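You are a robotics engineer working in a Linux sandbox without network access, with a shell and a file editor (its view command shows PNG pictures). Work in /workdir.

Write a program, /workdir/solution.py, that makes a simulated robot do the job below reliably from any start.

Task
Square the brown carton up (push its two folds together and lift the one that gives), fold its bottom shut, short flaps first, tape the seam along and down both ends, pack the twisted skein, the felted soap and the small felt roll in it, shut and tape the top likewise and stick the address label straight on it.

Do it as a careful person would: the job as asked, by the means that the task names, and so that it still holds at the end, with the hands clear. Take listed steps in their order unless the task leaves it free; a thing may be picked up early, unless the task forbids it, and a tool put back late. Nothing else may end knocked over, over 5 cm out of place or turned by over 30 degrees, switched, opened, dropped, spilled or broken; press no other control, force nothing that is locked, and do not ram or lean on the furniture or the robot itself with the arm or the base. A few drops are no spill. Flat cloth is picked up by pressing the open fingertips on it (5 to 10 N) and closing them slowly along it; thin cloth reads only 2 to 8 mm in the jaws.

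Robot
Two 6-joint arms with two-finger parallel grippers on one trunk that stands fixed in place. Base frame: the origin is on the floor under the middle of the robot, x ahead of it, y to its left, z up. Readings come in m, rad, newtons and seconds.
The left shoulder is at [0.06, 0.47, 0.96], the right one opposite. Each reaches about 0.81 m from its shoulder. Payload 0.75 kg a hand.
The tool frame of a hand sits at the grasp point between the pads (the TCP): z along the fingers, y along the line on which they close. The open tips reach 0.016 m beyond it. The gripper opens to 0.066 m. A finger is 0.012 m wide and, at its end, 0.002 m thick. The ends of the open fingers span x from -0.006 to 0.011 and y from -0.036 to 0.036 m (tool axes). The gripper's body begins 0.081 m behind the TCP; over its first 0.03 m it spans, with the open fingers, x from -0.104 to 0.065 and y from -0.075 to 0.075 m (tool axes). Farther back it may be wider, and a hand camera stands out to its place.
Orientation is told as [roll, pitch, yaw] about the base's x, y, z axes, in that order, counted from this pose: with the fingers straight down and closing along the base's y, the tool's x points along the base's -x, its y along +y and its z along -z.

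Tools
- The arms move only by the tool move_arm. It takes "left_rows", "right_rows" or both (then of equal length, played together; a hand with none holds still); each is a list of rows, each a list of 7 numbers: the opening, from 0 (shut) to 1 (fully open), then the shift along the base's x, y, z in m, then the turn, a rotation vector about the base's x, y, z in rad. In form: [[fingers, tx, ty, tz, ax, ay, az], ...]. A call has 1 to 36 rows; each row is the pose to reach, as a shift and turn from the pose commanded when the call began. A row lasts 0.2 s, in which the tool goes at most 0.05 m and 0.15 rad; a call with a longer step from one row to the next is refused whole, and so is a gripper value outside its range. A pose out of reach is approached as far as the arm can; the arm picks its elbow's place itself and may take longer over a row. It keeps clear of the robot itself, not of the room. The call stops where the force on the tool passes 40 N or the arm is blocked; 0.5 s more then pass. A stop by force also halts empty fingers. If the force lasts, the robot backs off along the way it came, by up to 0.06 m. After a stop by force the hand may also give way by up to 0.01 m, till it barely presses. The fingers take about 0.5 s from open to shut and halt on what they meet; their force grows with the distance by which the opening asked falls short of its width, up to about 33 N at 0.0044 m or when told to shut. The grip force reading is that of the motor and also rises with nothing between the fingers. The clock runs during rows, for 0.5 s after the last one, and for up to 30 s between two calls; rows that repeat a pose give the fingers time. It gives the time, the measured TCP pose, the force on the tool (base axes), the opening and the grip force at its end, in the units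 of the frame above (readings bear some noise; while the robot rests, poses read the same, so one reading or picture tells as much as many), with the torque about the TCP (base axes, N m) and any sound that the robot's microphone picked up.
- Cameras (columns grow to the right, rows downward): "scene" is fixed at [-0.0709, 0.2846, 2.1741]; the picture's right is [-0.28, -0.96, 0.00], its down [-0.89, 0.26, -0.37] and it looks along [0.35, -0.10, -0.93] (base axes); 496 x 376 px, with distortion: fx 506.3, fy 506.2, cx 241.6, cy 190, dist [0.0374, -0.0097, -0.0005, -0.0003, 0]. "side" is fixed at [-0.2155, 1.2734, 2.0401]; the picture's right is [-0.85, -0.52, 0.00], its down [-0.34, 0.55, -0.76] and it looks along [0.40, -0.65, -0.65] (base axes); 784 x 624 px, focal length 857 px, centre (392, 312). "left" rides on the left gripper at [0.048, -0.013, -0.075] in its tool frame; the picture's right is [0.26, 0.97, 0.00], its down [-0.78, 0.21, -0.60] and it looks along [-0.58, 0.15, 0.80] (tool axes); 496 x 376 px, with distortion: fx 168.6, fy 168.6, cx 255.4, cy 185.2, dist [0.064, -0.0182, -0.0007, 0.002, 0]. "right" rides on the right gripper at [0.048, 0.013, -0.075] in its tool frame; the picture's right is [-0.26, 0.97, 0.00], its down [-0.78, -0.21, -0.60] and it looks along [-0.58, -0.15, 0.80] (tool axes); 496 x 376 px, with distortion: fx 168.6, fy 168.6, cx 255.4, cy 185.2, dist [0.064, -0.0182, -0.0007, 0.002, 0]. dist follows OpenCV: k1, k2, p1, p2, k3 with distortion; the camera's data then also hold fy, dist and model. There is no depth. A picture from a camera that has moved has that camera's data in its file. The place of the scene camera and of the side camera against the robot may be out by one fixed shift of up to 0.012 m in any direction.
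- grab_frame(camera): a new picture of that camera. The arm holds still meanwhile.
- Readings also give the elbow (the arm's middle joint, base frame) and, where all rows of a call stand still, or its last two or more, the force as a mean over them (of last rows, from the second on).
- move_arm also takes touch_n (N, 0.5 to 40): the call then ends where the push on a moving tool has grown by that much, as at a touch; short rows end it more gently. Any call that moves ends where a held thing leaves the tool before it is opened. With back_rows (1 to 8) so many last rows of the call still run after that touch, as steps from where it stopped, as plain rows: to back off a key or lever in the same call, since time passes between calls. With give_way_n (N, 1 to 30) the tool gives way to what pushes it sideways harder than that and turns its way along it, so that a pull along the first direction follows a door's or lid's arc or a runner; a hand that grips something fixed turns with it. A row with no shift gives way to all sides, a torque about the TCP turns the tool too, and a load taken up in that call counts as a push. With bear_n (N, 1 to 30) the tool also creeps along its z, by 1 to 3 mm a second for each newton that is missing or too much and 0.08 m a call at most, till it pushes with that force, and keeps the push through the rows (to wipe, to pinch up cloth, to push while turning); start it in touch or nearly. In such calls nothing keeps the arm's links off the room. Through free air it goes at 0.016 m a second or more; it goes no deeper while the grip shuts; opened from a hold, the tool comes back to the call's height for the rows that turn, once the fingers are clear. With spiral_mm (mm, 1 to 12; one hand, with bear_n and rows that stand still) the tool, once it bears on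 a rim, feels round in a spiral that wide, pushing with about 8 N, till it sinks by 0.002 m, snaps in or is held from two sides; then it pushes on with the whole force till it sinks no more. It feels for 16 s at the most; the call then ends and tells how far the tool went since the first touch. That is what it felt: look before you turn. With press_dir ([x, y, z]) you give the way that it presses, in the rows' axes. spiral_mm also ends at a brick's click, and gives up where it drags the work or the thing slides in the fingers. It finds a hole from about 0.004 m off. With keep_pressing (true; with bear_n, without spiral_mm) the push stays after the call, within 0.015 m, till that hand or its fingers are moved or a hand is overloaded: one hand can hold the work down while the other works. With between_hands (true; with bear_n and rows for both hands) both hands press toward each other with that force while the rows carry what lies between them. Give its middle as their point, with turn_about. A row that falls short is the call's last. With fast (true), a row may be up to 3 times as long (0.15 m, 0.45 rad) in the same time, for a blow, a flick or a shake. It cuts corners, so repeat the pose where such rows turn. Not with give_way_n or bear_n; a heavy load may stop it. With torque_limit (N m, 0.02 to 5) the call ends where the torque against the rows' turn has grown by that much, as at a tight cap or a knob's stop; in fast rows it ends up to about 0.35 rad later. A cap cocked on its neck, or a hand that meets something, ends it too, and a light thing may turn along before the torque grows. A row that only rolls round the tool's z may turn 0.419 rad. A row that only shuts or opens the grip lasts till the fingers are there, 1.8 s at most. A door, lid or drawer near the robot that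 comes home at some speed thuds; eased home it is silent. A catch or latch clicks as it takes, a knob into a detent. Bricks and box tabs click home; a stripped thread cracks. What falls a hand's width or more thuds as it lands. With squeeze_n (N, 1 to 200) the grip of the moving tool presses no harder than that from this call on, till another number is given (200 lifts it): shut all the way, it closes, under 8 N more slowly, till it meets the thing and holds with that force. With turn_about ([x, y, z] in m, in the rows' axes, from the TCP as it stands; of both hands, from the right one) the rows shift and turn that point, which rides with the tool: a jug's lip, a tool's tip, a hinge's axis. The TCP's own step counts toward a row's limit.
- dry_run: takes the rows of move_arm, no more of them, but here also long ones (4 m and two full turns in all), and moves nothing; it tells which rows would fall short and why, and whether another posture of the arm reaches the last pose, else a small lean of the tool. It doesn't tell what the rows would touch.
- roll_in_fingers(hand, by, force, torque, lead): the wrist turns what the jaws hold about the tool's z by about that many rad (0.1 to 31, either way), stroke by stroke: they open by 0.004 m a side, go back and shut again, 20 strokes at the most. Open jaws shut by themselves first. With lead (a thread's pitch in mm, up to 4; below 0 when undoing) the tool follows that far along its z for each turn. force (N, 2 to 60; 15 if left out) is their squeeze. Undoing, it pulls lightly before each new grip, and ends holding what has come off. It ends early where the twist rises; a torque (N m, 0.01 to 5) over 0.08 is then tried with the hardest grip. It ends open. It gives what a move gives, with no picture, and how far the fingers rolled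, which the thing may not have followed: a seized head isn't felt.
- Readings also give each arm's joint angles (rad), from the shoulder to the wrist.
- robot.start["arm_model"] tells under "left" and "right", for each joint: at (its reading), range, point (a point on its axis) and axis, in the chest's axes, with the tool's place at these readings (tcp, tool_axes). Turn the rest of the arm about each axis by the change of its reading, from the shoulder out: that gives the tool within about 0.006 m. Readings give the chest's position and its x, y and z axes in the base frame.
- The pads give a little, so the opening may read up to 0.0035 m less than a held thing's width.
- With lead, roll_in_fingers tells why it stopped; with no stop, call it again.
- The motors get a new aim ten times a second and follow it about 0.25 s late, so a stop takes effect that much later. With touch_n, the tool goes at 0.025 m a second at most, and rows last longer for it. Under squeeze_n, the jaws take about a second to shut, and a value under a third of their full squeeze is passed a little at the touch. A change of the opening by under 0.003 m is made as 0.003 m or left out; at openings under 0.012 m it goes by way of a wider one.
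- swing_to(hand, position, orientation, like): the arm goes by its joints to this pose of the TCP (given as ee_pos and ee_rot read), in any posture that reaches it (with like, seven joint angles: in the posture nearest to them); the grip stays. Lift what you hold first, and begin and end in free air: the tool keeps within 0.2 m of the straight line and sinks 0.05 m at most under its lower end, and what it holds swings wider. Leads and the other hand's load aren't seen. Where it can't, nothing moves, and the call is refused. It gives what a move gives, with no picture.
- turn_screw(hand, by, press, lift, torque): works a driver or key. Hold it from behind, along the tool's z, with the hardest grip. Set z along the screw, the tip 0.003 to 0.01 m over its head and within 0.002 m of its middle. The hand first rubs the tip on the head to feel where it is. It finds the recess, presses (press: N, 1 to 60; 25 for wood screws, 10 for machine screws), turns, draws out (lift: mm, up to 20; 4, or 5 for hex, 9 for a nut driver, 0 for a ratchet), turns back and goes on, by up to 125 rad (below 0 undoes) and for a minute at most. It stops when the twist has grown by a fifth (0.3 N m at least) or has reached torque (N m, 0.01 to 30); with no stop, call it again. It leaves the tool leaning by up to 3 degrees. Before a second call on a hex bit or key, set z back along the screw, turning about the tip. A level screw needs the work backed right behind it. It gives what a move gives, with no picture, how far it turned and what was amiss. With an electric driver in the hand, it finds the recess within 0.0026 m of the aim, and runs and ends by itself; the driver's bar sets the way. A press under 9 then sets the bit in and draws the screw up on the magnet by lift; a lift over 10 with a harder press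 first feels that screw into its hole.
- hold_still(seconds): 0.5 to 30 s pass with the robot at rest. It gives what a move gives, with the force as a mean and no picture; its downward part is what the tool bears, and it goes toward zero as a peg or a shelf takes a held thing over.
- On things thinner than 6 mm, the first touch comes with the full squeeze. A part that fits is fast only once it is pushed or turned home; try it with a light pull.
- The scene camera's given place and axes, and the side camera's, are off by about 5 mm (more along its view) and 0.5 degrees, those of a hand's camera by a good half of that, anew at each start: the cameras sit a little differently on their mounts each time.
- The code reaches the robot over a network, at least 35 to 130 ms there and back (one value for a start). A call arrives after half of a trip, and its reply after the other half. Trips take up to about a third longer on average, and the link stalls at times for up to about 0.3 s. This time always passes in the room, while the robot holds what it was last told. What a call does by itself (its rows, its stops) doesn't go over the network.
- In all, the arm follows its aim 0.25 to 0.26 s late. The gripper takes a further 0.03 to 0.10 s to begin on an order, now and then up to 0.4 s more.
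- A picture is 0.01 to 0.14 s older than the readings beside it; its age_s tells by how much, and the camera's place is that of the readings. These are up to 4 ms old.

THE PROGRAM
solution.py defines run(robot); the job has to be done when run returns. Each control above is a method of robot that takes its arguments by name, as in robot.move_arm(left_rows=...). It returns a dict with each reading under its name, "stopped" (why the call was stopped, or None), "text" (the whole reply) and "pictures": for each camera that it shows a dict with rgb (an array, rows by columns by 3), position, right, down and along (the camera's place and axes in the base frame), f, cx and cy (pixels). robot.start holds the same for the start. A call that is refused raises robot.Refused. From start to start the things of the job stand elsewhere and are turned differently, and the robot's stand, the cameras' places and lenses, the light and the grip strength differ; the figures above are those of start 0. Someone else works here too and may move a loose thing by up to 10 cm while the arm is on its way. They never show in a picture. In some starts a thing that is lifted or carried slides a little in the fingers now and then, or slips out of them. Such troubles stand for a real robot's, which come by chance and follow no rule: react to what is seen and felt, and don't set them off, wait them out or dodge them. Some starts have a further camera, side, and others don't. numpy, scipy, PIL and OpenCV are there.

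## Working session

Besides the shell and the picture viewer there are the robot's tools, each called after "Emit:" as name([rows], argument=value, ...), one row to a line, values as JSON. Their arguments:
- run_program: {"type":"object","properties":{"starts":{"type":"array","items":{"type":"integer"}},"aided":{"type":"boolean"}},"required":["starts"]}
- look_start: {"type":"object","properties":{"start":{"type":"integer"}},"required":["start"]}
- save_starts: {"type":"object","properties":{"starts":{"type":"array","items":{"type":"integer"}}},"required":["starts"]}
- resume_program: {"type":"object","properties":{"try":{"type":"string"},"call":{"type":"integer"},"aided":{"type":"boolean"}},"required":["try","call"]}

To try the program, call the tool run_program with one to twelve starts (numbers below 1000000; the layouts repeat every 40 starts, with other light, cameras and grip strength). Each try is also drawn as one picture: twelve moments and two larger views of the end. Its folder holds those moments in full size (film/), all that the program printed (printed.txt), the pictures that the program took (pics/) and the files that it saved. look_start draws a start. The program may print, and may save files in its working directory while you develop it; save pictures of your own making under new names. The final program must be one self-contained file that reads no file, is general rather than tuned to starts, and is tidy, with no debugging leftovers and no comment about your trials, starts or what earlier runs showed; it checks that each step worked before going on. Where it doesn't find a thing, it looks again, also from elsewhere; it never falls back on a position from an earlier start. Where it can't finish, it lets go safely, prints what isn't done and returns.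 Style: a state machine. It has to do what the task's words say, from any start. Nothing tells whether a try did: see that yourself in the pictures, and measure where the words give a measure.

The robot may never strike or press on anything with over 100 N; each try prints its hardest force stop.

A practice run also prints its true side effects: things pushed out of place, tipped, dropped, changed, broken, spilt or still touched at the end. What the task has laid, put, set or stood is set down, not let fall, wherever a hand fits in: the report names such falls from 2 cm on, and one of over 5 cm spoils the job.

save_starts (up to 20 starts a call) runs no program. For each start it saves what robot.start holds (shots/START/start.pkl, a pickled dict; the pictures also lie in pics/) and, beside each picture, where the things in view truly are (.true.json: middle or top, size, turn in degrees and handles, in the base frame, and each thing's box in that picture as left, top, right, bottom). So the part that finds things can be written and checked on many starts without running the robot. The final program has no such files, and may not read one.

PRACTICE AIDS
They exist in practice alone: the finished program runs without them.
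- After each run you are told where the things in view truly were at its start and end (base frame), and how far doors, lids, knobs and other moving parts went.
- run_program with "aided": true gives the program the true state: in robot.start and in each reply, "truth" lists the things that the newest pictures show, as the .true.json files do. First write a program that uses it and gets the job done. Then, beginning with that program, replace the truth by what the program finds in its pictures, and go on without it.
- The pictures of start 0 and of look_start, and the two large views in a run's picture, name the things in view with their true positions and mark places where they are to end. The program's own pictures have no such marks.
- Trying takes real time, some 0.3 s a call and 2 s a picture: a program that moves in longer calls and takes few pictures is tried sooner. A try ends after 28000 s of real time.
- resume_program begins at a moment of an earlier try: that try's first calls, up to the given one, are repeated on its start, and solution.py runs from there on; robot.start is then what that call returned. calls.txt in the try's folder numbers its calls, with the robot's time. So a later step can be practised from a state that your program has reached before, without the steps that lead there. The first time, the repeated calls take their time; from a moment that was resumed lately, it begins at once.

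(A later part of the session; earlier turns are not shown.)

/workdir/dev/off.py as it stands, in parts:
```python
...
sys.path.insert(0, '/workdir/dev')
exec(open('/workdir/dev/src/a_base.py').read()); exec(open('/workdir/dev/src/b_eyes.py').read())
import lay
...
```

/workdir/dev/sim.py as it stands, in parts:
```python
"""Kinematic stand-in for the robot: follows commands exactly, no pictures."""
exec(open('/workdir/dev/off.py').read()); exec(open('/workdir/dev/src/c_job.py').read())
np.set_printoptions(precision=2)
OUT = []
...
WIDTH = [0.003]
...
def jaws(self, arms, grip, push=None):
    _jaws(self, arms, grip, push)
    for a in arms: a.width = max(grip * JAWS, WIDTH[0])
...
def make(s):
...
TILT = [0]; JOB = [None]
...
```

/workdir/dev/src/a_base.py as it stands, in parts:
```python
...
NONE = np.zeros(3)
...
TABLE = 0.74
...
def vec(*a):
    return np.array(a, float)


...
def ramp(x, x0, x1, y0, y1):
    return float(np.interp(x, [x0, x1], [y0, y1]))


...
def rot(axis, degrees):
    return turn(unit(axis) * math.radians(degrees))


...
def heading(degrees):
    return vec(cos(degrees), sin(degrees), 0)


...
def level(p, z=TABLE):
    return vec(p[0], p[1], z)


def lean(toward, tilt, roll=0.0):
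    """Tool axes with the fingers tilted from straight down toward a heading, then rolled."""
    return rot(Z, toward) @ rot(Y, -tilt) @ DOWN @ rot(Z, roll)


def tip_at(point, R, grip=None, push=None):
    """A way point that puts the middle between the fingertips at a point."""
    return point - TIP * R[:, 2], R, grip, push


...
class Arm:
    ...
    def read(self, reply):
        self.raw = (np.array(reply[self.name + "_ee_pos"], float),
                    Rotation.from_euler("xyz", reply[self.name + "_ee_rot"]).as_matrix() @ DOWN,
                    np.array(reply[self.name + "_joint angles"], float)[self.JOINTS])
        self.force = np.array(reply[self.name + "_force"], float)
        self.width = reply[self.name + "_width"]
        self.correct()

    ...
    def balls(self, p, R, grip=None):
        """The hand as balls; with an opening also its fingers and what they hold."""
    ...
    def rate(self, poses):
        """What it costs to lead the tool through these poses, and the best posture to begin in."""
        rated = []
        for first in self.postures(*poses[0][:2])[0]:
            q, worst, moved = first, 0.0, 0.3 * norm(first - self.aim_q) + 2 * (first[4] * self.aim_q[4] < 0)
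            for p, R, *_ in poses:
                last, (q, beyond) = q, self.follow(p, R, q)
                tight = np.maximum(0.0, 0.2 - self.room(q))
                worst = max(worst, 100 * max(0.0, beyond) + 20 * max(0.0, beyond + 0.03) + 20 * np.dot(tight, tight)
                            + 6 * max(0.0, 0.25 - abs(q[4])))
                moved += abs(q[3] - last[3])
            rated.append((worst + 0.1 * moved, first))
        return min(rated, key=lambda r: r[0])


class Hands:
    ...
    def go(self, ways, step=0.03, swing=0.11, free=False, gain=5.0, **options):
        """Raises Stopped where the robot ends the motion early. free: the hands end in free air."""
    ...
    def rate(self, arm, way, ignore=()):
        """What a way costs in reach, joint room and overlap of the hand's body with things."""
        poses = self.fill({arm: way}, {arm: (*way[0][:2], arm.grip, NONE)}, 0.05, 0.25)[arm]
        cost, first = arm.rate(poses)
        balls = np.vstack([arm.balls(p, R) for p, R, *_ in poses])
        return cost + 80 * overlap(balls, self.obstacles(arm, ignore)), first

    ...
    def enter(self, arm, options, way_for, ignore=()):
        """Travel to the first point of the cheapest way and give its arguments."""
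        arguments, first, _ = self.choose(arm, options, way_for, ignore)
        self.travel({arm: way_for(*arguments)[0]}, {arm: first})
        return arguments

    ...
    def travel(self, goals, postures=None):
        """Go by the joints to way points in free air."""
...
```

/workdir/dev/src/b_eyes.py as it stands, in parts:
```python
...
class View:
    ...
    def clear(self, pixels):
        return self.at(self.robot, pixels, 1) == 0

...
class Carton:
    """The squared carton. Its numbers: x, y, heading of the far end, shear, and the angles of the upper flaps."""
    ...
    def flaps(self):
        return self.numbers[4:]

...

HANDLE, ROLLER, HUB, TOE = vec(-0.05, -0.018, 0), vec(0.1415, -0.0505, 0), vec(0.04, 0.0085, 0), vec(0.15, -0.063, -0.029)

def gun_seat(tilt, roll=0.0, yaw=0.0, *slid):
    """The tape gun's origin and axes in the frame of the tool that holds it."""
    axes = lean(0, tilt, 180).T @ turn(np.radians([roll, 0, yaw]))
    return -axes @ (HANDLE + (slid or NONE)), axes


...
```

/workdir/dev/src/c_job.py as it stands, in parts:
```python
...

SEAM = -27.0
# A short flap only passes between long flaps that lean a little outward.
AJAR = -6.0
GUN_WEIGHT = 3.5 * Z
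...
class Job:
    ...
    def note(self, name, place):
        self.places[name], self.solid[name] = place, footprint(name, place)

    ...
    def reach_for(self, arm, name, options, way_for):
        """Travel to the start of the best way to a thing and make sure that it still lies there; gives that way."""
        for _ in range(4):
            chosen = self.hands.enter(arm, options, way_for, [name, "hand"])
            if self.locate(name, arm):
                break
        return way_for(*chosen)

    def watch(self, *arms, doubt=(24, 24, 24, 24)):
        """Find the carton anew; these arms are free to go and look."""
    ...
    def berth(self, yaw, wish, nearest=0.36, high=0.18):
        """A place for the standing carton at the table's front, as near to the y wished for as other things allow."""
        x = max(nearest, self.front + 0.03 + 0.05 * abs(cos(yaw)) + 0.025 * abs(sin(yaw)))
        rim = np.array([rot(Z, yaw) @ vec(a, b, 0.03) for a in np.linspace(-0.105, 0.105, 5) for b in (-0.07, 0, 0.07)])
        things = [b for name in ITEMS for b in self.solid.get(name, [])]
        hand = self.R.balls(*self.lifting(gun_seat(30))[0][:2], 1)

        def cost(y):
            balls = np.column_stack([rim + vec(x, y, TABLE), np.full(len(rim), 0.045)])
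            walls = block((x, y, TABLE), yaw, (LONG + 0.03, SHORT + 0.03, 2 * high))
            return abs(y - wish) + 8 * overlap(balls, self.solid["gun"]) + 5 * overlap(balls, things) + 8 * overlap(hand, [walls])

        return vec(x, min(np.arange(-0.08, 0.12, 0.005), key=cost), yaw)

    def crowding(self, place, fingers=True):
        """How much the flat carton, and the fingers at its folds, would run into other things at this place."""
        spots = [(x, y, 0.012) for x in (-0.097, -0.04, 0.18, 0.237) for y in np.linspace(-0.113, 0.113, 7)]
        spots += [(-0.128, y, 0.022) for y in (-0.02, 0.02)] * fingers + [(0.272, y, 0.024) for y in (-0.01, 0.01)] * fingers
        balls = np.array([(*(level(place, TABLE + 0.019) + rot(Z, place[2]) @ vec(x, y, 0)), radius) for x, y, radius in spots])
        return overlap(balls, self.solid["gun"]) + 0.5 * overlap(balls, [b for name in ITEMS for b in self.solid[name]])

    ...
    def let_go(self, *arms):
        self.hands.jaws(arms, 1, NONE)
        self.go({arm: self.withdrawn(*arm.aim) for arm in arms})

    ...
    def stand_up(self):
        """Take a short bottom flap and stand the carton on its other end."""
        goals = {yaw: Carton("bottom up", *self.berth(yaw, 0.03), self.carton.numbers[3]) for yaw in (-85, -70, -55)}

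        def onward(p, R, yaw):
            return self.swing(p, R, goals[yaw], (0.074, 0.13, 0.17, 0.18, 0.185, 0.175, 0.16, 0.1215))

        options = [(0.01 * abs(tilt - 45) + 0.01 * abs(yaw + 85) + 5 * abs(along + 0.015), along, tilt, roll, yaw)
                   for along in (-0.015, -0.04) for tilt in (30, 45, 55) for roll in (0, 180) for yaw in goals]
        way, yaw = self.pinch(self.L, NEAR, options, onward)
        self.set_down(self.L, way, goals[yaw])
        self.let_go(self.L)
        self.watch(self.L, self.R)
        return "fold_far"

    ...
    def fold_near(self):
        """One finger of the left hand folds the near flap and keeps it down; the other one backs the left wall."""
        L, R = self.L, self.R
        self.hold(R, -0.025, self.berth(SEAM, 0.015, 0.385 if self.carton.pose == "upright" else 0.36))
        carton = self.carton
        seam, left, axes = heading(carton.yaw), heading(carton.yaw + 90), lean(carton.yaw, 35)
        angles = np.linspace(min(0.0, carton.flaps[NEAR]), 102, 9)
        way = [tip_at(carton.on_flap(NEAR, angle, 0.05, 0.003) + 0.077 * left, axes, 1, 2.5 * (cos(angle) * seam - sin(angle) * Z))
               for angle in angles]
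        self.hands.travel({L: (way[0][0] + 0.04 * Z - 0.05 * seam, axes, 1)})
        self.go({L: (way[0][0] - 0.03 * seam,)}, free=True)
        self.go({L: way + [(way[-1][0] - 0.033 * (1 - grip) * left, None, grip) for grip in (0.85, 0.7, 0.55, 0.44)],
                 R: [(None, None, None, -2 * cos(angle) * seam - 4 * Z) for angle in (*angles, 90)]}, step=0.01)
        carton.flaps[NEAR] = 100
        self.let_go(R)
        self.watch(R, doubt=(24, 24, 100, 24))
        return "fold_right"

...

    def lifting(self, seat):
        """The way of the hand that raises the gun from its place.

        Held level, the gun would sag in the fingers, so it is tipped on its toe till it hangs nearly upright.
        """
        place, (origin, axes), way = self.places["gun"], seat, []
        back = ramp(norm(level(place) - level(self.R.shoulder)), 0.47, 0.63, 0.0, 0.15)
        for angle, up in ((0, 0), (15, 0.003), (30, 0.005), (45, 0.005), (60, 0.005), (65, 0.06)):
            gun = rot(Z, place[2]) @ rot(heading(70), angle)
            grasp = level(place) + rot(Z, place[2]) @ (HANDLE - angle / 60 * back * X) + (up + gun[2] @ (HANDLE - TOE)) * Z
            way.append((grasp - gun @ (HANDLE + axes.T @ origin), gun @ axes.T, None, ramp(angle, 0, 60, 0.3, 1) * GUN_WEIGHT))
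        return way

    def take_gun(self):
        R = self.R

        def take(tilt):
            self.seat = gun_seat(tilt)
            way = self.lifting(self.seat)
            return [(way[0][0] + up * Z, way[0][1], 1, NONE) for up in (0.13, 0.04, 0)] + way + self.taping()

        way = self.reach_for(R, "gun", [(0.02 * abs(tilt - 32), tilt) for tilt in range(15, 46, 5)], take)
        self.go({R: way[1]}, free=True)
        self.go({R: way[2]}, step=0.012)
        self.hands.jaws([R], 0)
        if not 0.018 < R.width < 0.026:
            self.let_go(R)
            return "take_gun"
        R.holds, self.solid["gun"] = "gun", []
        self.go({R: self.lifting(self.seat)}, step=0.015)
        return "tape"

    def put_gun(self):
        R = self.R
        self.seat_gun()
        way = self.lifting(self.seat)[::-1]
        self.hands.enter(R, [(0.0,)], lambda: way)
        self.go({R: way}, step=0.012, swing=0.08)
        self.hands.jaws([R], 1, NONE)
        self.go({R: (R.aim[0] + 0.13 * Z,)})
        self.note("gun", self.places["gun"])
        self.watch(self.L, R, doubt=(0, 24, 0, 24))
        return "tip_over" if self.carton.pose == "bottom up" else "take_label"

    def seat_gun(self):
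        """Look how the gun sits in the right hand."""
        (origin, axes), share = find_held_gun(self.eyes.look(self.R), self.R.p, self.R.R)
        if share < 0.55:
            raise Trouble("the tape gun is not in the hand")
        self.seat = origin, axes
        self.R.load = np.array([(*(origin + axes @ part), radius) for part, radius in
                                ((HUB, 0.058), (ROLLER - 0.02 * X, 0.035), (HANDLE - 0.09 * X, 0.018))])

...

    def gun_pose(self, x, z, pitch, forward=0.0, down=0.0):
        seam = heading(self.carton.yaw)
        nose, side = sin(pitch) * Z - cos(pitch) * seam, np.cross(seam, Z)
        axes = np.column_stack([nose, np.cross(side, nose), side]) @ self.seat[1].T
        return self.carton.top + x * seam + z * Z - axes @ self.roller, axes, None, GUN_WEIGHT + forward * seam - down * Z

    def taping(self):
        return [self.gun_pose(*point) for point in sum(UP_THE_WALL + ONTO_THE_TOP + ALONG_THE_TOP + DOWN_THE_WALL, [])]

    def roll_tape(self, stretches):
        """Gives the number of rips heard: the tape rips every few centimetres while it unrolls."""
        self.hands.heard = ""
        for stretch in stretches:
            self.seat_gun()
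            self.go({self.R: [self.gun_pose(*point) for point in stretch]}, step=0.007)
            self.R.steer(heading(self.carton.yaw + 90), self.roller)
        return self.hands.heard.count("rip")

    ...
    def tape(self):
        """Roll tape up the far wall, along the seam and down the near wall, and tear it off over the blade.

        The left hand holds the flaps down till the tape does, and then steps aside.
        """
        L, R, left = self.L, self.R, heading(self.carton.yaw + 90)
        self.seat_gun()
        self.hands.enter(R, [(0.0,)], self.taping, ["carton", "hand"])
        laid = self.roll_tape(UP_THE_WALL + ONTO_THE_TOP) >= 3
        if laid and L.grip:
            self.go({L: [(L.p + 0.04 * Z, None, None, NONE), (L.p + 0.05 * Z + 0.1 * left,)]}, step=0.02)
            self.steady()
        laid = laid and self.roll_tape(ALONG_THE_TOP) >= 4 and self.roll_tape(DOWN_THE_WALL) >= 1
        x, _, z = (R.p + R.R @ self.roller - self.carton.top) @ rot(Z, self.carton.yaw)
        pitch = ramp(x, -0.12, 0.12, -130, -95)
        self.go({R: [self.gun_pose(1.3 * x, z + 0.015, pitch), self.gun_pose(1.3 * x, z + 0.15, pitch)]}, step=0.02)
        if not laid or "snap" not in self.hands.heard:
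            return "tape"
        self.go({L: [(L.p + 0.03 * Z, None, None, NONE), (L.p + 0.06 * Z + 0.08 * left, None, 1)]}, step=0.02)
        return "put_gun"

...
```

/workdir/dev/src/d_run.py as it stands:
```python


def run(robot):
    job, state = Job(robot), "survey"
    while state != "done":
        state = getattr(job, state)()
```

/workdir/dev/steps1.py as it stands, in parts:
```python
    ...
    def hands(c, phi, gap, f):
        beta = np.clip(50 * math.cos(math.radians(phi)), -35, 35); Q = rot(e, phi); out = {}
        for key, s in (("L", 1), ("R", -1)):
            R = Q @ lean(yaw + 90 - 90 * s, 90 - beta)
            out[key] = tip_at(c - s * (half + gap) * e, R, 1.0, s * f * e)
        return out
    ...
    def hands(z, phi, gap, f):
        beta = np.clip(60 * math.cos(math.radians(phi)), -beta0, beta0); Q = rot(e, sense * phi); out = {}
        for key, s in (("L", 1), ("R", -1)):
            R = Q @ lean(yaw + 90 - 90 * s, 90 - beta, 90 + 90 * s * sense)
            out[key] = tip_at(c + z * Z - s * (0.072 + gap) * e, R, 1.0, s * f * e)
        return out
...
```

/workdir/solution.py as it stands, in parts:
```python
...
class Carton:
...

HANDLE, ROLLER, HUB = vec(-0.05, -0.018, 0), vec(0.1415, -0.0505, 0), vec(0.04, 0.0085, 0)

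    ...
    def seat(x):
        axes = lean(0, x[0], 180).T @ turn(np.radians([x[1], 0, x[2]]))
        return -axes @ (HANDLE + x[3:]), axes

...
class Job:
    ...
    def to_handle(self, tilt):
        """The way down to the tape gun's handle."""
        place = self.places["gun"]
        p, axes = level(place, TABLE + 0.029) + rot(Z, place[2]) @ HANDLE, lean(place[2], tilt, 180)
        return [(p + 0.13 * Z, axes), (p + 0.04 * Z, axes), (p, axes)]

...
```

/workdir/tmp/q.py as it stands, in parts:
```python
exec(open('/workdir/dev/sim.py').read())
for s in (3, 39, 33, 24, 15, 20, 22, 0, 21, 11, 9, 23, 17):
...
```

```bash
cd /workdir; python3 - <<'E'
p='dev/src/c_job.py'; s=open(p).read()
def rep(a,b,n=1):
    global s
    assert s.count(a)>=1, a
    s=s.replace(a,b)
rep("self.R.balls(*self.lifting(gun_seat(30))[0][:2], 1)","self.R.balls(*self.to_handle(25, 0)[-1], 1)")
a=s.index("    def lifting"); b=s.index("    def seat_gun")
s=s[:a]+'''    def to_handle(self, tilt, skew):
        """The way down to the tape gun's handle."""
        place = self.places["gun"]
        p, axes = level(place, TABLE + 0.029) + rot(Z, place[2]) @ HANDLE, lean(place[2] + skew, tilt, 180)
        return [(p + 0.13 * Z, axes), (p + 0.04 * Z, axes), (p, axes)]

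    def seat_cost(self, seat):
        return self.R.rate(self.taping(seat))[0]

    def take_gun(self):
        R = self.R
        options = [(self.seat_cost(gun_seat(tilt)) + 0.04 * abs(skew), tilt, skew) for tilt in range(20, 41, 5) for skew in (-6, -3, 0, 3, 6)]
        way = self.reach_for(R, "gun", options, self.to_handle)
        self.go({R: (*way[1], 1)}, free=True)
        self.go({R: way[2]}, step=0.012)
        self.hands.jaws([R], 0)
        if not 0.018 < R.width < 0.026:
            self.let_go(R)
            return "take_gun"
        R.holds, self.solid["gun"], self.way_back = "gun", [], way
        self.go({R: (*way[0], None, GUN_WEIGHT)}, step=0.015)
        return "right_gun"

    def right_gun(self):
        """A gun that has sagged in the fingers shortens the reach: it is set right against the carton's side."""
        R, right = self.R, heading(self.carton.yaw - 90)
        self.seat_gun()
        best = min(map(gun_seat, range(20, 46, 5)), key=self.seat_cost)
        if self.seat_cost(self.seat) < self.seat_cost(best) + 0.7 or self.seat[1][2, 0] < best[1][2, 0] + 0.07:
            return "tape"

        def way(x, pitch):
            poses = [(self.gun_pose(seat, x, z, pitch), off) for seat, z, off in
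                     ((self.seat, 0.04, 0.14), (self.seat, -0.025, 0.125), (self.seat, -0.025, 0.103), (best, -0.025, 0.1), (best, -0.02, 0.125), (best, 0.05, 0.125))]
            return [(p + off * right, *more) for (p, *more), off in poses]

        options = [(3 * abs(x - 0.04), x, pitch) for x in (0.0, 0.04, 0.08) for pitch in (-70, -90, -110, -130)]
        self.go({R: way(*self.hands.enter(R, options, way))}, step=0.012, swing=0.06)
        return "right_gun"

    def put_gun(self):
        R = self.R
        self.seat_gun()
        way = [(p - axes @ (self.seat[0] + self.seat[1] @ HANDLE), axes) for p, axes in self.way_back]
        self.hands.enter(R, [(0.0,)], lambda: way)
        self.go({R: [way[1], (way[2][0] + 0.002 * Z, None, None, 0.3 * GUN_WEIGHT)]}, step=0.009)
        self.hands.jaws([R], 1, NONE)
        self.go({R: way[0]})
        self.note("gun", self.places["gun"])
        self.watch(self.L, R, doubt=(0, 24, 0, 24))
        return "tip_over" if self.carton.pose == "bottom up" else "take_label"

'''+s[b:]
rep("def gun_pose(self, x, z,","def gun_pose(self, seat, x, z,")
rep("side]) @ self.seat[1].T","side]) @ seat[1].T")
rep("z * Z - axes @ self.roller, axes","z * Z - axes @ (seat[0] + seat[1] @ ROLLER), axes")
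rep('''    def taping(self):
        return [self.gun_pose(*point)''','''    def taping(self, seat):
        return [self.gun_pose(seat, *point)''')
rep("[self.gun_pose(*point) for point in stretch]","[self.gun_pose(self.seat, *point) for point in stretch]")
rep('''        self.seat_gun()
        self.hands.enter(R, [(0.0,)], self.taping, ''','''        self.hands.enter(R, [(0.0,)], lambda: self.taping(self.seat), ''')
rep("[self.gun_pose(1.3 * x, z + 0.015, pitch), self.gun_pose(1.3 * x, z + 0.15, pitch)]","[self.gun_pose(self.seat, 1.3 * x, z + up, pitch) for up in (0.015, 0.15)]")
rep('''            return "tape"
        self.go({L: [(L.p + 0.03''','''            return "right_gun"
        self.go({L: [(L.p + 0.03''')
rep('[name, "hand"])','[name])')
rep("SEAM = -27.0\n","")
rep("self.berth(SEAM, 0.015, 0.385 if self.carton.pose == \"upright\" else 0.36)","self.taping_berth()")
rep('''    def crowding(''','''    def taping_berth(self):
        """With the seam across the right arm, the gun reaches both of its ends."""
        return self.berth(ramp(self.front, 0.29, 0.37, -26, -33), ramp(self.front, 0.29, 0.37, 0.015, -0.01),
                          0.385 if self.carton.pose == "upright" else 0.36)

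    def crowding(''')
open(p,'w').write(s)
p='dev/src/b_eyes.py'; s=open(p).read()
rep("HANDLE, ROLLER, HUB, TOE =","HANDLE, ROLLER, HUB =")
rep(", vec(0.15, -0.063, -0.029)","")
open(p,'w').write(s)
p='dev/src/a_base.py'; s=open(p).read()
rep("+ 2 * (first[4] * self.aim_q[4] < 0)","+ 2 * (first[4] * self.aim_q[4] < 0) + 5 * (first[4] < 0)")
open(p,'w').write(s)
E
cat > tmp/s1.py <<'E'
exec(open('/workdir/dev/sim.py').read())
n = 0
for s in range(40):
  for pose in ("bottom up", "upright"):
    job = make(s)
    if 'gun' not in job.places: continue
    job.carton = Carton(pose, 0, 0, 0); job.carton = Carton(pose, *job.taping_berth()); job.carton.flaps[:] = 90
    job.watch(job.L, job.R); job.hands.travel({job.L: tip_at(job.carton.top - 0.07 * heading(job.carton.yaw), lean(job.carton.yaw, 35))}); WIDTH[0] = 0.022; OUT.clear()
    job.take_gun(); TILT[0] = 56; job.right_gun(); TILT[0] = min(range(20, 46, 5), key=lambda t: job.seat_cost(gun_seat(t))); job.right_gun(); job.tape(); job.put_gun()
    if any('!' in o or 'flip' in o for o in OUT) or s == 0:
        n += 1
        if n < 14: print(s, pose[0], job.carton.numbers[:2], job.places['gun'], *[o for o in OUT if o[0] != 'l'][:7])
print(n)
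E
python3 tmp/s1.py
```

```text
0 b [0.41 0.01] [ 0.53 -0.2  -3.  ] r[30,0]0.4 r[0.04,-70]0.1 r[]0.3 r[]0.1
0 u [0.41 0.01] [ 0.53 -0.2  -3.  ] r[40,0]0.4 r[0.04,-110]0.1 r[]0.3 r[]0.1
17 b [0.36 0.02] [ 0.49 -0.35 14.  ] r[35,6]1.6 !take_gun r sing 0.10 !take_gun r sing 0.10 r[0.04,-110]0.1 r[]0.3 r[]1.1 !put_gun r sing 0.10
17 u [0.39 0.02] [ 0.49 -0.35 14.  ] r[40,6]1.6 !take_gun r sing 0.11 !take_gun r sing 0.11 r[0.04,-70]0.2 r[]0.3 r[]1.0 !put_gun r sing 0.11
21 b [ 0.43 -0.  ] [ 0.6  -0.22 20.  ] r[30,-3]0.7 r[0.04,-70]0.2 r[]0.4 !tape l short 0.007 r[]0.2
23 b [ 0.43 -0.  ] [ 0.55 -0.25 31.  ] r[25,0]0.7 r[0.04,-70]0.2 r[]0.4 !tape l short 0.007 r[]0.1
34 b [ 0.43 -0.  ] [ 0.54 -0.24  6.  ] r[30,0]0.5 r[0.04,-70]0.1 r[]0.4 !tape l short 0.007 r[]0.2
7
```

```bash
cd /workdir; wc dev/src/*.py; cat dev/mk.sh; cat dev/src/a_base.py
```

```text
   495   2834  21986 dev/src/a_base.py
   469   3388  26053 dev/src/b_eyes.py
   756   5592  43375 dev/src/c_job.py
     6     15    121 dev/src/d_run.py
    16    131    984 dev/src/t1.py
     2     20    147 dev/src/x1.py
    17    110    809 dev/src/x2.py
     9     44    333 dev/src/x3.py
   162   1191   9718 dev/src/z_dbg.py
  1932  13325 103526 total
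#!/bin/bash
# usage: mk.sh '{"stop":"state"}' [extra.py]  builds the debug program;  mk.sh final   builds the plain one
cd /workdir/dev/src
if [ "$1" = final ]; then cat a_base.py b_eyes.py c_job.py d_run.py > /workdir/solution.py
else echo "$1" > /workdir/tmp/cfg.json; cat a_base.py b_eyes.py c_job.py d_run.py z_dbg.py $2 > /workdir/solution.py; fi
python3 -m py_compile /workdir/solution.py
"""Squares, tapes, packs, shuts and labels a carton with two arms.

Lengths are in metres, forces in newtons and angles in degrees, except joint angles and rotation vectors (rad).
"""
import collections
import contextlib
import itertools
import math
import re

import cv2
import numpy as np
from scipy.optimize import least_squares
from scipy.spatial.transform import Rotation

X, Y, Z = np.eye(3)
NONE = np.zeros(3)
DOWN = np.diag([-1.0, 1.0, -1.0])
TIP, JAWS = 0.016, 0.066
TABLE = 0.74
LONG, SHORT, HIGH, FLAP, BOARD = 0.21, 0.14, 0.101, 0.07, 0.0035


class Trouble(Exception):
    """A step cannot be finished."""


class Stopped(Trouble):
    """The robot ended a motion early."""


# ---------------------------------------------------------------- geometry

def vec(*a):
    return np.array(a, float)


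def norm(v):
    return math.sqrt(np.dot(v, v))


def unit(v):
    return np.asarray(v, float) / norm(v)


def units(v):
    return v / (np.linalg.norm(v, axis=-1, keepdims=True) + 1e-12)


def sin(degrees):
    return math.sin(math.radians(degrees))


def cos(degrees):
    return math.cos(math.radians(degrees))


def ramp(x, x0, x1, y0, y1):
    return float(np.interp(x, [x0, x1], [y0, y1]))


def turn(rv):
    return cv2.Rodrigues(np.asarray(rv, float))[0]


def rot(axis, degrees):
    return turn(unit(axis) * math.radians(degrees))


def rotvec(R):
    return Rotation.from_matrix(R).as_rotvec()


def heading(degrees):
    return vec(cos(degrees), sin(degrees), 0)


def azimuth(v):
    return math.degrees(math.atan2(v[1], v[0]))


def wrap(angle, period=360.0):
    return (angle + period / 2) % period - period / 2


def level(p, z=TABLE):
    return vec(p[0], p[1], z)


def lean(toward, tilt, roll=0.0):
    """Tool axes with the fingers tilted from straight down toward a heading, then rolled."""
    return rot(Z, toward) @ rot(Y, -tilt) @ DOWN @ rot(Z, roll)


def tip_at(point, R, grip=None, push=None):
    """A way point that puts the middle between the fingertips at a point."""
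    return point - TIP * R[:, 2], R, grip, push


def block(middle, yaw, size):
    """An obstacle: middle, axes and half sizes."""
    return np.asarray(middle, float), rot(Z, yaw), np.asarray(size, float) / 2


def between(low, high):
    return block(np.add(low, high) / 2, 0, np.subtract(high, low))


def overlap(balls, blocks):
    """How deep any of the balls (rows of x, y, z, radius) lies in any of the blocks."""
    deepest = 0.0
    for middle, axes, half in blocks:
        out = np.abs((balls[:, :3] - middle) @ axes) - half
        gap = np.linalg.norm(np.maximum(out, 0), axis=1) + np.minimum(out.max(axis=1), 0) - balls[:, 3]
        deepest = max(deepest, -gap.min())
    return deepest


# ---------------------------------------------------------------- arms

class Arm:
    """Kinematics, corrected readings and the running command of one arm."""

    JOINTS = [0, 1, 3, 4, 5, 6]
    FRICTION = vec(0.0018, 0.0104, 0.0068, 0.0039, 0.0031, 0.0031)
    SAG = vec(0.0, 0.0375, 0.0174, 0.006, 0.051, 0.0)
    GIVE = 1 / vec(70, 250, 230, 80, 150, 80)
    BODY = np.array([[0, y, -0.095, 0.02] for y in (-0.06, -0.03, 0, 0.03, 0.06)]
                    + [[0, 0, z, 0.042] for z in (-0.125, -0.16, -0.2)]
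                    + [[0.05, 0, -0.088, 0.018], [-0.06, 0, -0.115, 0.028], [-0.095, 0, -0.112, 0.028]])

    def __init__(self, name, start):
        self.name, self.side = name, 1 if name == "left" else -1
        model, chest = start["arm_model"][name], np.array(start["chest position"])
        self.q0 = np.array(model["at"])[self.JOINTS]
        self.range = np.array(model["range"])[self.JOINTS]
        self.points = np.array(model["point"])[self.JOINTS] + chest
        self.axes = np.array([unit(model["axis"][k]) for k in self.JOINTS])
        self.p0 = np.array(model["tcp"]) + chest
        self.R0 = Rotation.from_matrix(np.array(model["tool_axes"]).T).as_matrix()
        tcp, _, points, axes = self.fk(np.zeros(6))
        self.shoulder, self.upper = points[1], points[2] - points[1]
        self.fore, self.hand = norm(points[4] - points[2]), norm(tcp - points[4])
        self.signs = np.sign(axes.sum(axis=1))
        self.offset, self.shift = np.zeros(6), np.zeros(3)
        self.grip, self.drag, self.push, self.load = 1.0, np.zeros(6), NONE, np.zeros((0, 4))
        self.holds = None
        self.read(start)
        self.adopt()
        self.cmd = self.command(self.p, self.R, self.q)

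    def read(self, reply):
        self.raw = (np.array(reply[self.name + "_ee_pos"], float),
                    Rotation.from_euler("xyz", reply[self.name + "_ee_rot"]).as_matrix() @ DOWN,
                    np.array(reply[self.name + "_joint angles"], float)[self.JOINTS])
        self.force = np.array(reply[self.name + "_force"], float)
        self.width = reply[self.name + "_width"]
        self.correct()

    def correct(self):
        """The true pose: the joints stand off their readings by fixed amounts."""
        p, R, q = self.raw
        self.q = q + self.offset
        (p0, R0), (p1, R1) = self.fk(q)[:2], self.fk(self.q)[:2]
        self.p, self.R = p + p1 - p0 + self.shift, R1 @ R0.T @ R

    def adopt(self):
        """Take the measured pose as the aim."""
        self.aim, self.aim_q = (self.p.copy(), self.R.copy()), self.q.copy()

    @property
    def tip(self):
        return self.p + TIP * self.R[:, 2]

    @property
    def miss(self):
        return norm(self.p - self.aim[0]) + 0.05 * norm(rotvec(self.R @ self.aim[1].T))

    def fk(self, q):
        R, t, points, axes = np.eye(3), NONE, np.empty((6, 3)), np.empty((6, 3))
        for k in range(6):
            points[k], axes[k] = R @ self.points[k] + t, R @ self.axes[k]
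            R = R @ turn(self.axes[k] * (q[k] - self.q0[k]))
            t = points[k] - R @ self.points[k]
        return R @ self.p0 + t, R @ self.R0, points, axes

    def pose(self, q):
        p, R = self.fk(q)[:2]
        return p + self.shift, R

    def postures(self, p, R):
        """Both sets of joint angles that give this pose, and how far the wrist is beyond full stretch."""
        reach = p - self.shift - self.hand * R[:, 2] - self.shoulder
        upper, fore = norm(self.upper), self.fore
        beyond = norm(reach) - 0.993 * (upper + fore)
        span = norm(reach) - max(beyond, 0.0)
        bend = math.acos(max(-1.0, (span ** 2 - upper ** 2 - fore ** 2) / (2 * upper * fore)))
        slope = math.acos(reach[2] / norm(reach)) - math.atan2(fore * math.sin(bend), upper + fore * math.cos(bend))
        waist, crank = math.atan2(reach[1], reach[0]), math.atan2(self.upper[0], self.upper[2])
        M = turn(-Y * (slope + bend)) @ turn(-Z * waist) @ R
        roll, spin = math.atan2(M[1, 2], M[0, 2]), math.atan2(M[2, 1], -M[2, 0])
        pitch = math.atan2(math.hypot(M[0, 2], M[1, 2]), M[2, 2])
        both = [vec(waist, slope - crank, bend + crank, roll + k * math.pi, pitch * (1 - 2 * k), spin + k * math.pi)
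                for k in (0, 1)]
        return [wrap(q * self.signs, 2 * math.pi) for q in both], beyond

    def follow(self, p, R, near):
        """The posture nearest to a given one, whatever the joints' ranges."""
        both, beyond = self.postures(p, R)
        return near + min((wrap(q - near, 2 * math.pi) for q in both), key=norm), beyond

    def room(self, q):
        """How far each joint is from the end of its range."""
        return np.minimum(q - self.offset - self.range[:, 0], self.range[:, 1] - q + self.offset)

    def ik(self, p, R, near=None):
        """The posture for a pose, and by how much it fails to give it."""
        q, beyond = self.follow(p, R, self.aim_q if near is None else near)
        inside = np.clip(q, *(self.range.T + self.offset))
        return inside, max(beyond, 0.0) + 0.2 * norm(q - inside)

    def command(self, p, R, q):
        """The pose to ask for, so that the soft joints come to rest at p, R."""
        at, axes_now, points, axes = self.fk(q)
        lever = np.cross(axes, at - 0.1 * axes_now[:, 2] - points) @ Z
        dq = self.drag + self.SAG * lever + self.GIVE * (np.cross(axes, at - points) @ self.push) - self.offset
        there, axes_there = self.fk(q + dq)[:2]
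        return p - self.shift + there - at, axes_there @ axes_now.T @ R

    def row(self, p, R, gain):
        """Advance the aim to p, R and give the pose to ask for."""
        q, miss = self.ik(p, R)
        if miss > 0.002:
            p, R = self.pose(q)
        self.drag = np.clip(self.drag + gain * (q - self.aim_q), -self.FRICTION, self.FRICTION)
        self.aim, self.aim_q = (p, R), q
        return self.command(p, R, q)

    def halt(self, row, reset):
        """A stop leaves the command on the row's line as far along as the tool got, or resets it to hold the tool there."""
        (p0, _), (p1, R1) = row
        along = unit(p1 - p0) if norm(p1 - p0) > 1e-5 else NONE
        self.push = NONE
        self.adopt()
        self.cmd = p0 + along * np.clip(np.dot(self.raw[0] - p0, along), 0.0, norm(p1 - p0)), R1
        if reset:
            self.cmd = self.command(self.p, self.R, self.q)

    def learn(self, gain):
        """In free air, what the tool misses its aim by is put down to the command."""
        (p, R), (cp, cR) = self.aim, self.cmd
        self.cmd = cp + gain * (self.p - p), turn(gain * rotvec(self.R @ R.T)) @ cR

    def steer(self, axis, point=NONE):
        """Likewise, but only along one axis and for a point that rides with the tool."""
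        miss = self.p + self.R @ point - self.aim[0] - self.aim[1] @ point
        self.cmd = self.cmd[0] + 0.7 * np.dot(miss, axis) * axis, self.cmd[1]

    def balls(self, p, R, grip=None):
        """The hand as balls; with an opening also its fingers and what they hold."""
        local = self.BODY
        if grip is not None:
            fingers = [[0.002, k * (grip * JAWS / 2 + y), z, r] for k in (1, -1)
                       for y, z, r in ((0.002, 0.01, 0.007), (0.006, -0.012, 0.013), (0.012, -0.04, 0.022))]
            local = np.vstack([local, fingers, self.load])
        return np.column_stack([p + local[:, :3] @ R.T, local[:, 3]])

    def blocks(self):
        """The hand and forearm, where they are aimed, as obstacles for the other arm."""
        p, R = self.aim
        points = self.fk(self.aim_q)[2]
        spans = [((-0.02, -0.077, -0.115), (0.02, 0.077, -0.076)), ((-0.12, -0.025, -0.14), (0.066, 0.025, -0.08)),
                 ((-0.04, -0.04, -0.24), (0.04, 0.04, -0.1)),
                 ((-0.02, -0.02 - self.grip * JAWS / 2, -0.08), (0.025, 0.02 + self.grip * JAWS / 2, -0.02))]
        hand = [(p + R @ np.add(low, high) / 2, R, np.subtract(high, low) / 2) for low, high in spans]
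        return hand + [block(points[4] + (points[2] - points[4]) * k, 0, [0.07] * 3) for k in (0.2, 0.4, 0.6)]

    def rate(self, poses):
        """What it costs to lead the tool through these poses, and the best posture to begin in."""
        rated = []
        for first in self.postures(*poses[0][:2])[0]:
            q, worst, moved = first, 0.0, 0.3 * norm(first - self.aim_q) + 2 * (first[4] * self.aim_q[4] < 0) + 5 * (first[4] < 0)
            for p, R, *_ in poses:
                last, (q, beyond) = q, self.follow(p, R, q)
                tight = np.maximum(0.0, 0.2 - self.room(q))
                worst = max(worst, 100 * max(0.0, beyond) + 20 * max(0.0, beyond + 0.03) + 20 * np.dot(tight, tight)
                            + 6 * max(0.0, 0.25 - abs(q[4])))
                moved += abs(q[3] - last[3])
            rated.append((worst + 0.1 * moved, first))
        return min(rated, key=lambda r: r[0])


class Hands:
    """Moves one arm or both through way points, each (position, axes, opening, push); None keeps a part."""

    PACE = vec(16, 16, 14, 9, 10, 9)

    def __init__(self, robot):
        self.robot, self.heard = robot, ""
        self.L, self.R = Arm("left", robot.start), Arm("right", robot.start)
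        self.solid = {"table": [between((0.15, -1, 0), (1, 1, TABLE))],
                      "stand": [between((-0.5, -0.7, 0), (0.195, 0.7, 0.833))],
                      "shoulders": [block(arm.shoulder - 0.04 * Z, 0, (0.16, 0.16, 0.2)) for arm in (self.L, self.R)]}

    def other(self, arm):
        return self.R if arm is self.L else self.L

    @staticmethod
    def fill(ways, now, step, swing):
        """Cut the ways into rows of equal number."""
        rows = {arm: [] for arm in ways}
        for i in range(max(map(len, ways.values()))):
            goal = {}
            for arm, way in ways.items():
                given = (*way[min(i, len(way) - 1)], None, None, None)
                goal[arm] = tuple(old if new is None else new for old, new in zip(now[arm], given))
            turns = {arm: rotvec(goal[arm][1] @ now[arm][1].T) for arm in ways}
            n = max(max(norm(goal[arm][0] - now[arm][0]) / step, norm(turns[arm]) / swing,
                        norm(goal[arm][3] - now[arm][3]) / 2.5) for arm in ways)
            n = max(1, math.ceil(n - 1e-6))
            for arm in ways:
                (p, R, _, push), (target, _, grip, pushed) = now[arm], goal[arm]
                rows[arm] += [(p + (target - p) * k, turn(turns[arm] * k) @ R, grip, push + (pushed - push) * k)
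                              for k in np.arange(1, n + 1) / n]
            now = goal
        return rows

    def go(self, ways, step=0.03, swing=0.11, free=False, gain=5.0, **options):
        """Raises Stopped where the robot ends the motion early. free: the hands end in free air."""
        ways = {arm: [way] if isinstance(way, tuple) else list(way) for arm, way in ways.items()}
        rows = self.fill(ways, {arm: (*arm.aim, arm.grip, arm.push) for arm in ways}, step, swing)
        done = 0
        while done < len(next(iter(rows.values()))):
            asked, lists = {}, {}
            for arm in ways:
                asked[arm], lists[arm.name + "_rows"] = [arm.cmd], []
                for p, axes, arm.grip, arm.push in rows[arm][done:done + 36]:
                    (cp, cR), (lp, lR) = arm.row(p, axes, gain), asked[arm][-1]
                    shift, rv = cp - lp, rotvec(cR @ lR.T)
                    cp = lp + shift / max(1.0, norm(shift) / 0.049)
                    cR = turn(rv / max(1.0, norm(rv) / 0.147)) @ lR
                    asked[arm].append((cp, cR))
                    row = (arm.grip, *(cp - arm.cmd[0]), *rotvec(cR @ arm.cmd[1].T))
                    lists[arm.name + "_rows"].append([float(v) for v in row])
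                arm.cmd = asked[arm][-1]
            reply = self.robot.move_arm(**lists, **options)
            self.note(reply)
            why = reply["stopped"]
            for arm in ways:
                if f"{arm.name} hand out of reach" in reply["text"] and not why and arm.miss > 0.04:
                    arm.halt(asked[arm][-2:], True)
                    raise Stopped(f"the {arm.name} hand does not get there")
            if not why:
                done += 36
                continue
            found = re.search(r"row (\d+)", why)
            played = int(found.group(1)) if found else 1
            for arm in ways:
                arm.halt(asked[arm][played - 1:played + 1], "measured one" in why)
                arm.grip = rows[arm][done + played - 1][2]
            if "left the tool" not in why or any(arm.holds and arm.name + " hand" in why for arm in (self.L, self.R)):
                raise Stopped(why)
            done += played
        if free:
            for arm in ways:
                arm.learn(0.5)

    def note(self, reply):
        self.L.read(reply)
        self.R.read(reply)
        self.heard += "".join(re.findall(r"heard:(.*)", reply["text"]))

    def jaws(self, arms, grip, push=None):
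        """Open or shut the fingers where they stand; a hard squeeze may count as a block, and is then finished."""
        for arm in arms:
            arm.holds, arm.load = None, np.zeros((0, 4))
        for _ in range(2):
            with contextlib.suppress(Stopped):
                return self.go({arm: [(None, None, grip, push)] * 4 for arm in arms})

    def settle(self, *arms, within=0.0015):
        """Correct hands that are in free air till they rest at their aims."""
        for _ in range(3):
            off = [arm for arm in arms if arm.miss > within]
            if not off:
                return
            for arm in off:
                arm.learn(0.9)
                arm.aim_q = arm.ik(arm.p, arm.R)[0]
            self.go({arm: arm.aim for arm in off}, gain=12.0)

    def creep(self, goals, steps):
        """Move level in short steps, and correct the height after each."""
        starts = {arm: arm.aim[0] for arm in goals}
        for k in np.arange(1, steps + 1) / steps:
            self.go({arm: (level(starts[arm] + k * (p - starts[arm]), p[2]), *more) for arm, (p, *more) in goals.items()}, step=0.004)
            for arm in goals:
                arm.steer(Z)

    def lower(self, arm, depth):
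        """Go down in steps by at most this much, till the hand lags because something bears it."""
        lag = arm.p[2] - arm.aim[0][2]
        for _ in range(round(depth / 0.007)):
            self.go({arm: (arm.aim[0] - 0.007 * Z,)})
            if arm.p[2] - arm.aim[0][2] > lag + 0.005:
                return

    def obstacles(self, arm, ignore=()):
        found = [] if "hand" in ignore else self.other(arm).blocks()
        return found + [b for name, blocks in self.solid.items() if name not in ignore for b in blocks]

    def rate(self, arm, way, ignore=()):
        """What a way costs in reach, joint room and overlap of the hand's body with things."""
        poses = self.fill({arm: way}, {arm: (*way[0][:2], arm.grip, NONE)}, 0.05, 0.25)[arm]
        cost, first = arm.rate(poses)
        balls = np.vstack([arm.balls(p, R) for p, R, *_ in poses])
        return cost + 80 * overlap(balls, self.obstacles(arm, ignore)), first

    def choose(self, arm, options, way_for, ignore=()):
        """Of options (dislike, arguments for way_for), the arguments of the cheapest way, its posture and its cost."""
        best = None
        for dislike, *arguments in sorted(options, key=lambda o: o[0]):
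            if best and dislike >= best[2]:
                break
            cost, first = self.rate(arm, way_for(*arguments), ignore)
            if not best or dislike + cost < best[2]:
                best = arguments, first, dislike + cost
        return best

    def enter(self, arm, options, way_for, ignore=()):
        """Travel to the first point of the cheapest way and give its arguments."""
        arguments, first, _ = self.choose(arm, options, way_for, ignore)
        self.travel({arm: way_for(*arguments)[0]}, {arm: first})
        return arguments

    def route(self, arm, goal, q, grip):
        """Postures that lead to q with least overlap: directly, over higher points or by the arm's own side."""
        blocks, widest = self.obstacles(arm), max(grip, arm.grip)

        def raised(pose, near, up, back):
            return arm.ik(pose[0] + up * Z + back * unit(level(arm.shoulder - pose[0], 0)), pose[1], near)[0]

        def steps(stops, pace):
            out = []
            for a, b in zip([arm.aim_q] + stops, stops):
                n = max(1, math.ceil(np.abs((b - a) * pace).max()))
                out += [a + (b - a) * k / n for k in range(1, n + 1)]
            return out

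        def cost(stops):
            balls = np.vstack([arm.balls(*arm.pose(s), widest) for s in steps(stops, self.PACE * 0.7)])
            return overlap(balls + vec(0, 0, 0, 0.008), blocks)

        lifts = ((0.08, 0.0), (0.16, 0.06))
        starts = [[]] + [[raised(arm.aim, arm.aim_q, *lift)] for lift in lifts]
        ends = [[]] + [[raised(goal, q, *lift)] for lift in lifts]
        aside = np.r_[arm.ik(vec(0.3, 0.36 * arm.side, 1.1), lean(0, 20))[0][:3], (arm.aim_q + q)[3:] / 2]
        routes = [a + middle + b + [q] for middle in ([], [aside]) for a in starts for b in ends]
        floor = max(overlap(arm.balls(*pose[:2], widest) + vec(0, 0, 0, 0.008), blocks) for pose in (arm.aim, goal))
        best = None
        for stops in sorted(routes, key=lambda stops: len(steps(stops, self.PACE))):
            depth = cost(stops)
            if not best or depth < best[0] - 0.002:
                best = depth, stops
            if depth <= floor + 0.001:
                break
        return steps(best[1], self.PACE)

    def flip(self, arm, q):
        """Rows cannot lead the wrist through its straight position, but a swing by the joints can."""
        p, R = arm.command(*arm.pose(q), q)
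        reply = self.robot.swing_to(hand=arm.name, position=p.tolist(), like=np.insert(q - arm.offset, 2, 0.0).tolist(),
                                    orientation=Rotation.from_matrix(R @ DOWN).as_euler("xyz").tolist())
        self.note(reply)
        arm.aim, arm.aim_q, arm.cmd = arm.pose(q), q, (p, R)
        if reply["stopped"]:
            arm.halt([arm.cmd] * 2, True)
            raise Stopped(reply["stopped"])

    def travel(self, goals, postures=None):
        """Go by the joints to way points in free air."""
        ways = {}
        for arm, goal in goals.items():
            p, R, grip, push = (*goal, None, None)[:4]
            q = arm.ik(p, R, (postures or {}).get(arm, arm.rate([goal])[1]))[0]
            route = [arm.aim_q] + self.route(arm, goal, q, arm.grip if grip is None else grip)
            ways[arm] = [(*arm.pose(s), grip, push) for s in route]
            if q[4] * arm.aim_q[4] < 0:
                bends = np.sign(q[4]) * np.array(route)[:, 4]
                before = max(np.flatnonzero(bends < -0.3), default=0)
                after = min(before + np.flatnonzero(bends[before:] > 0.3), default=len(route) - 1)
                self.go({arm: ways[arm][:before + 1]}, step=0.045, swing=0.14)
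                self.flip(arm, route[after])
                ways[arm] = ways[arm][after:]
        self.go(ways, step=0.045, swing=0.14, free=True)
```

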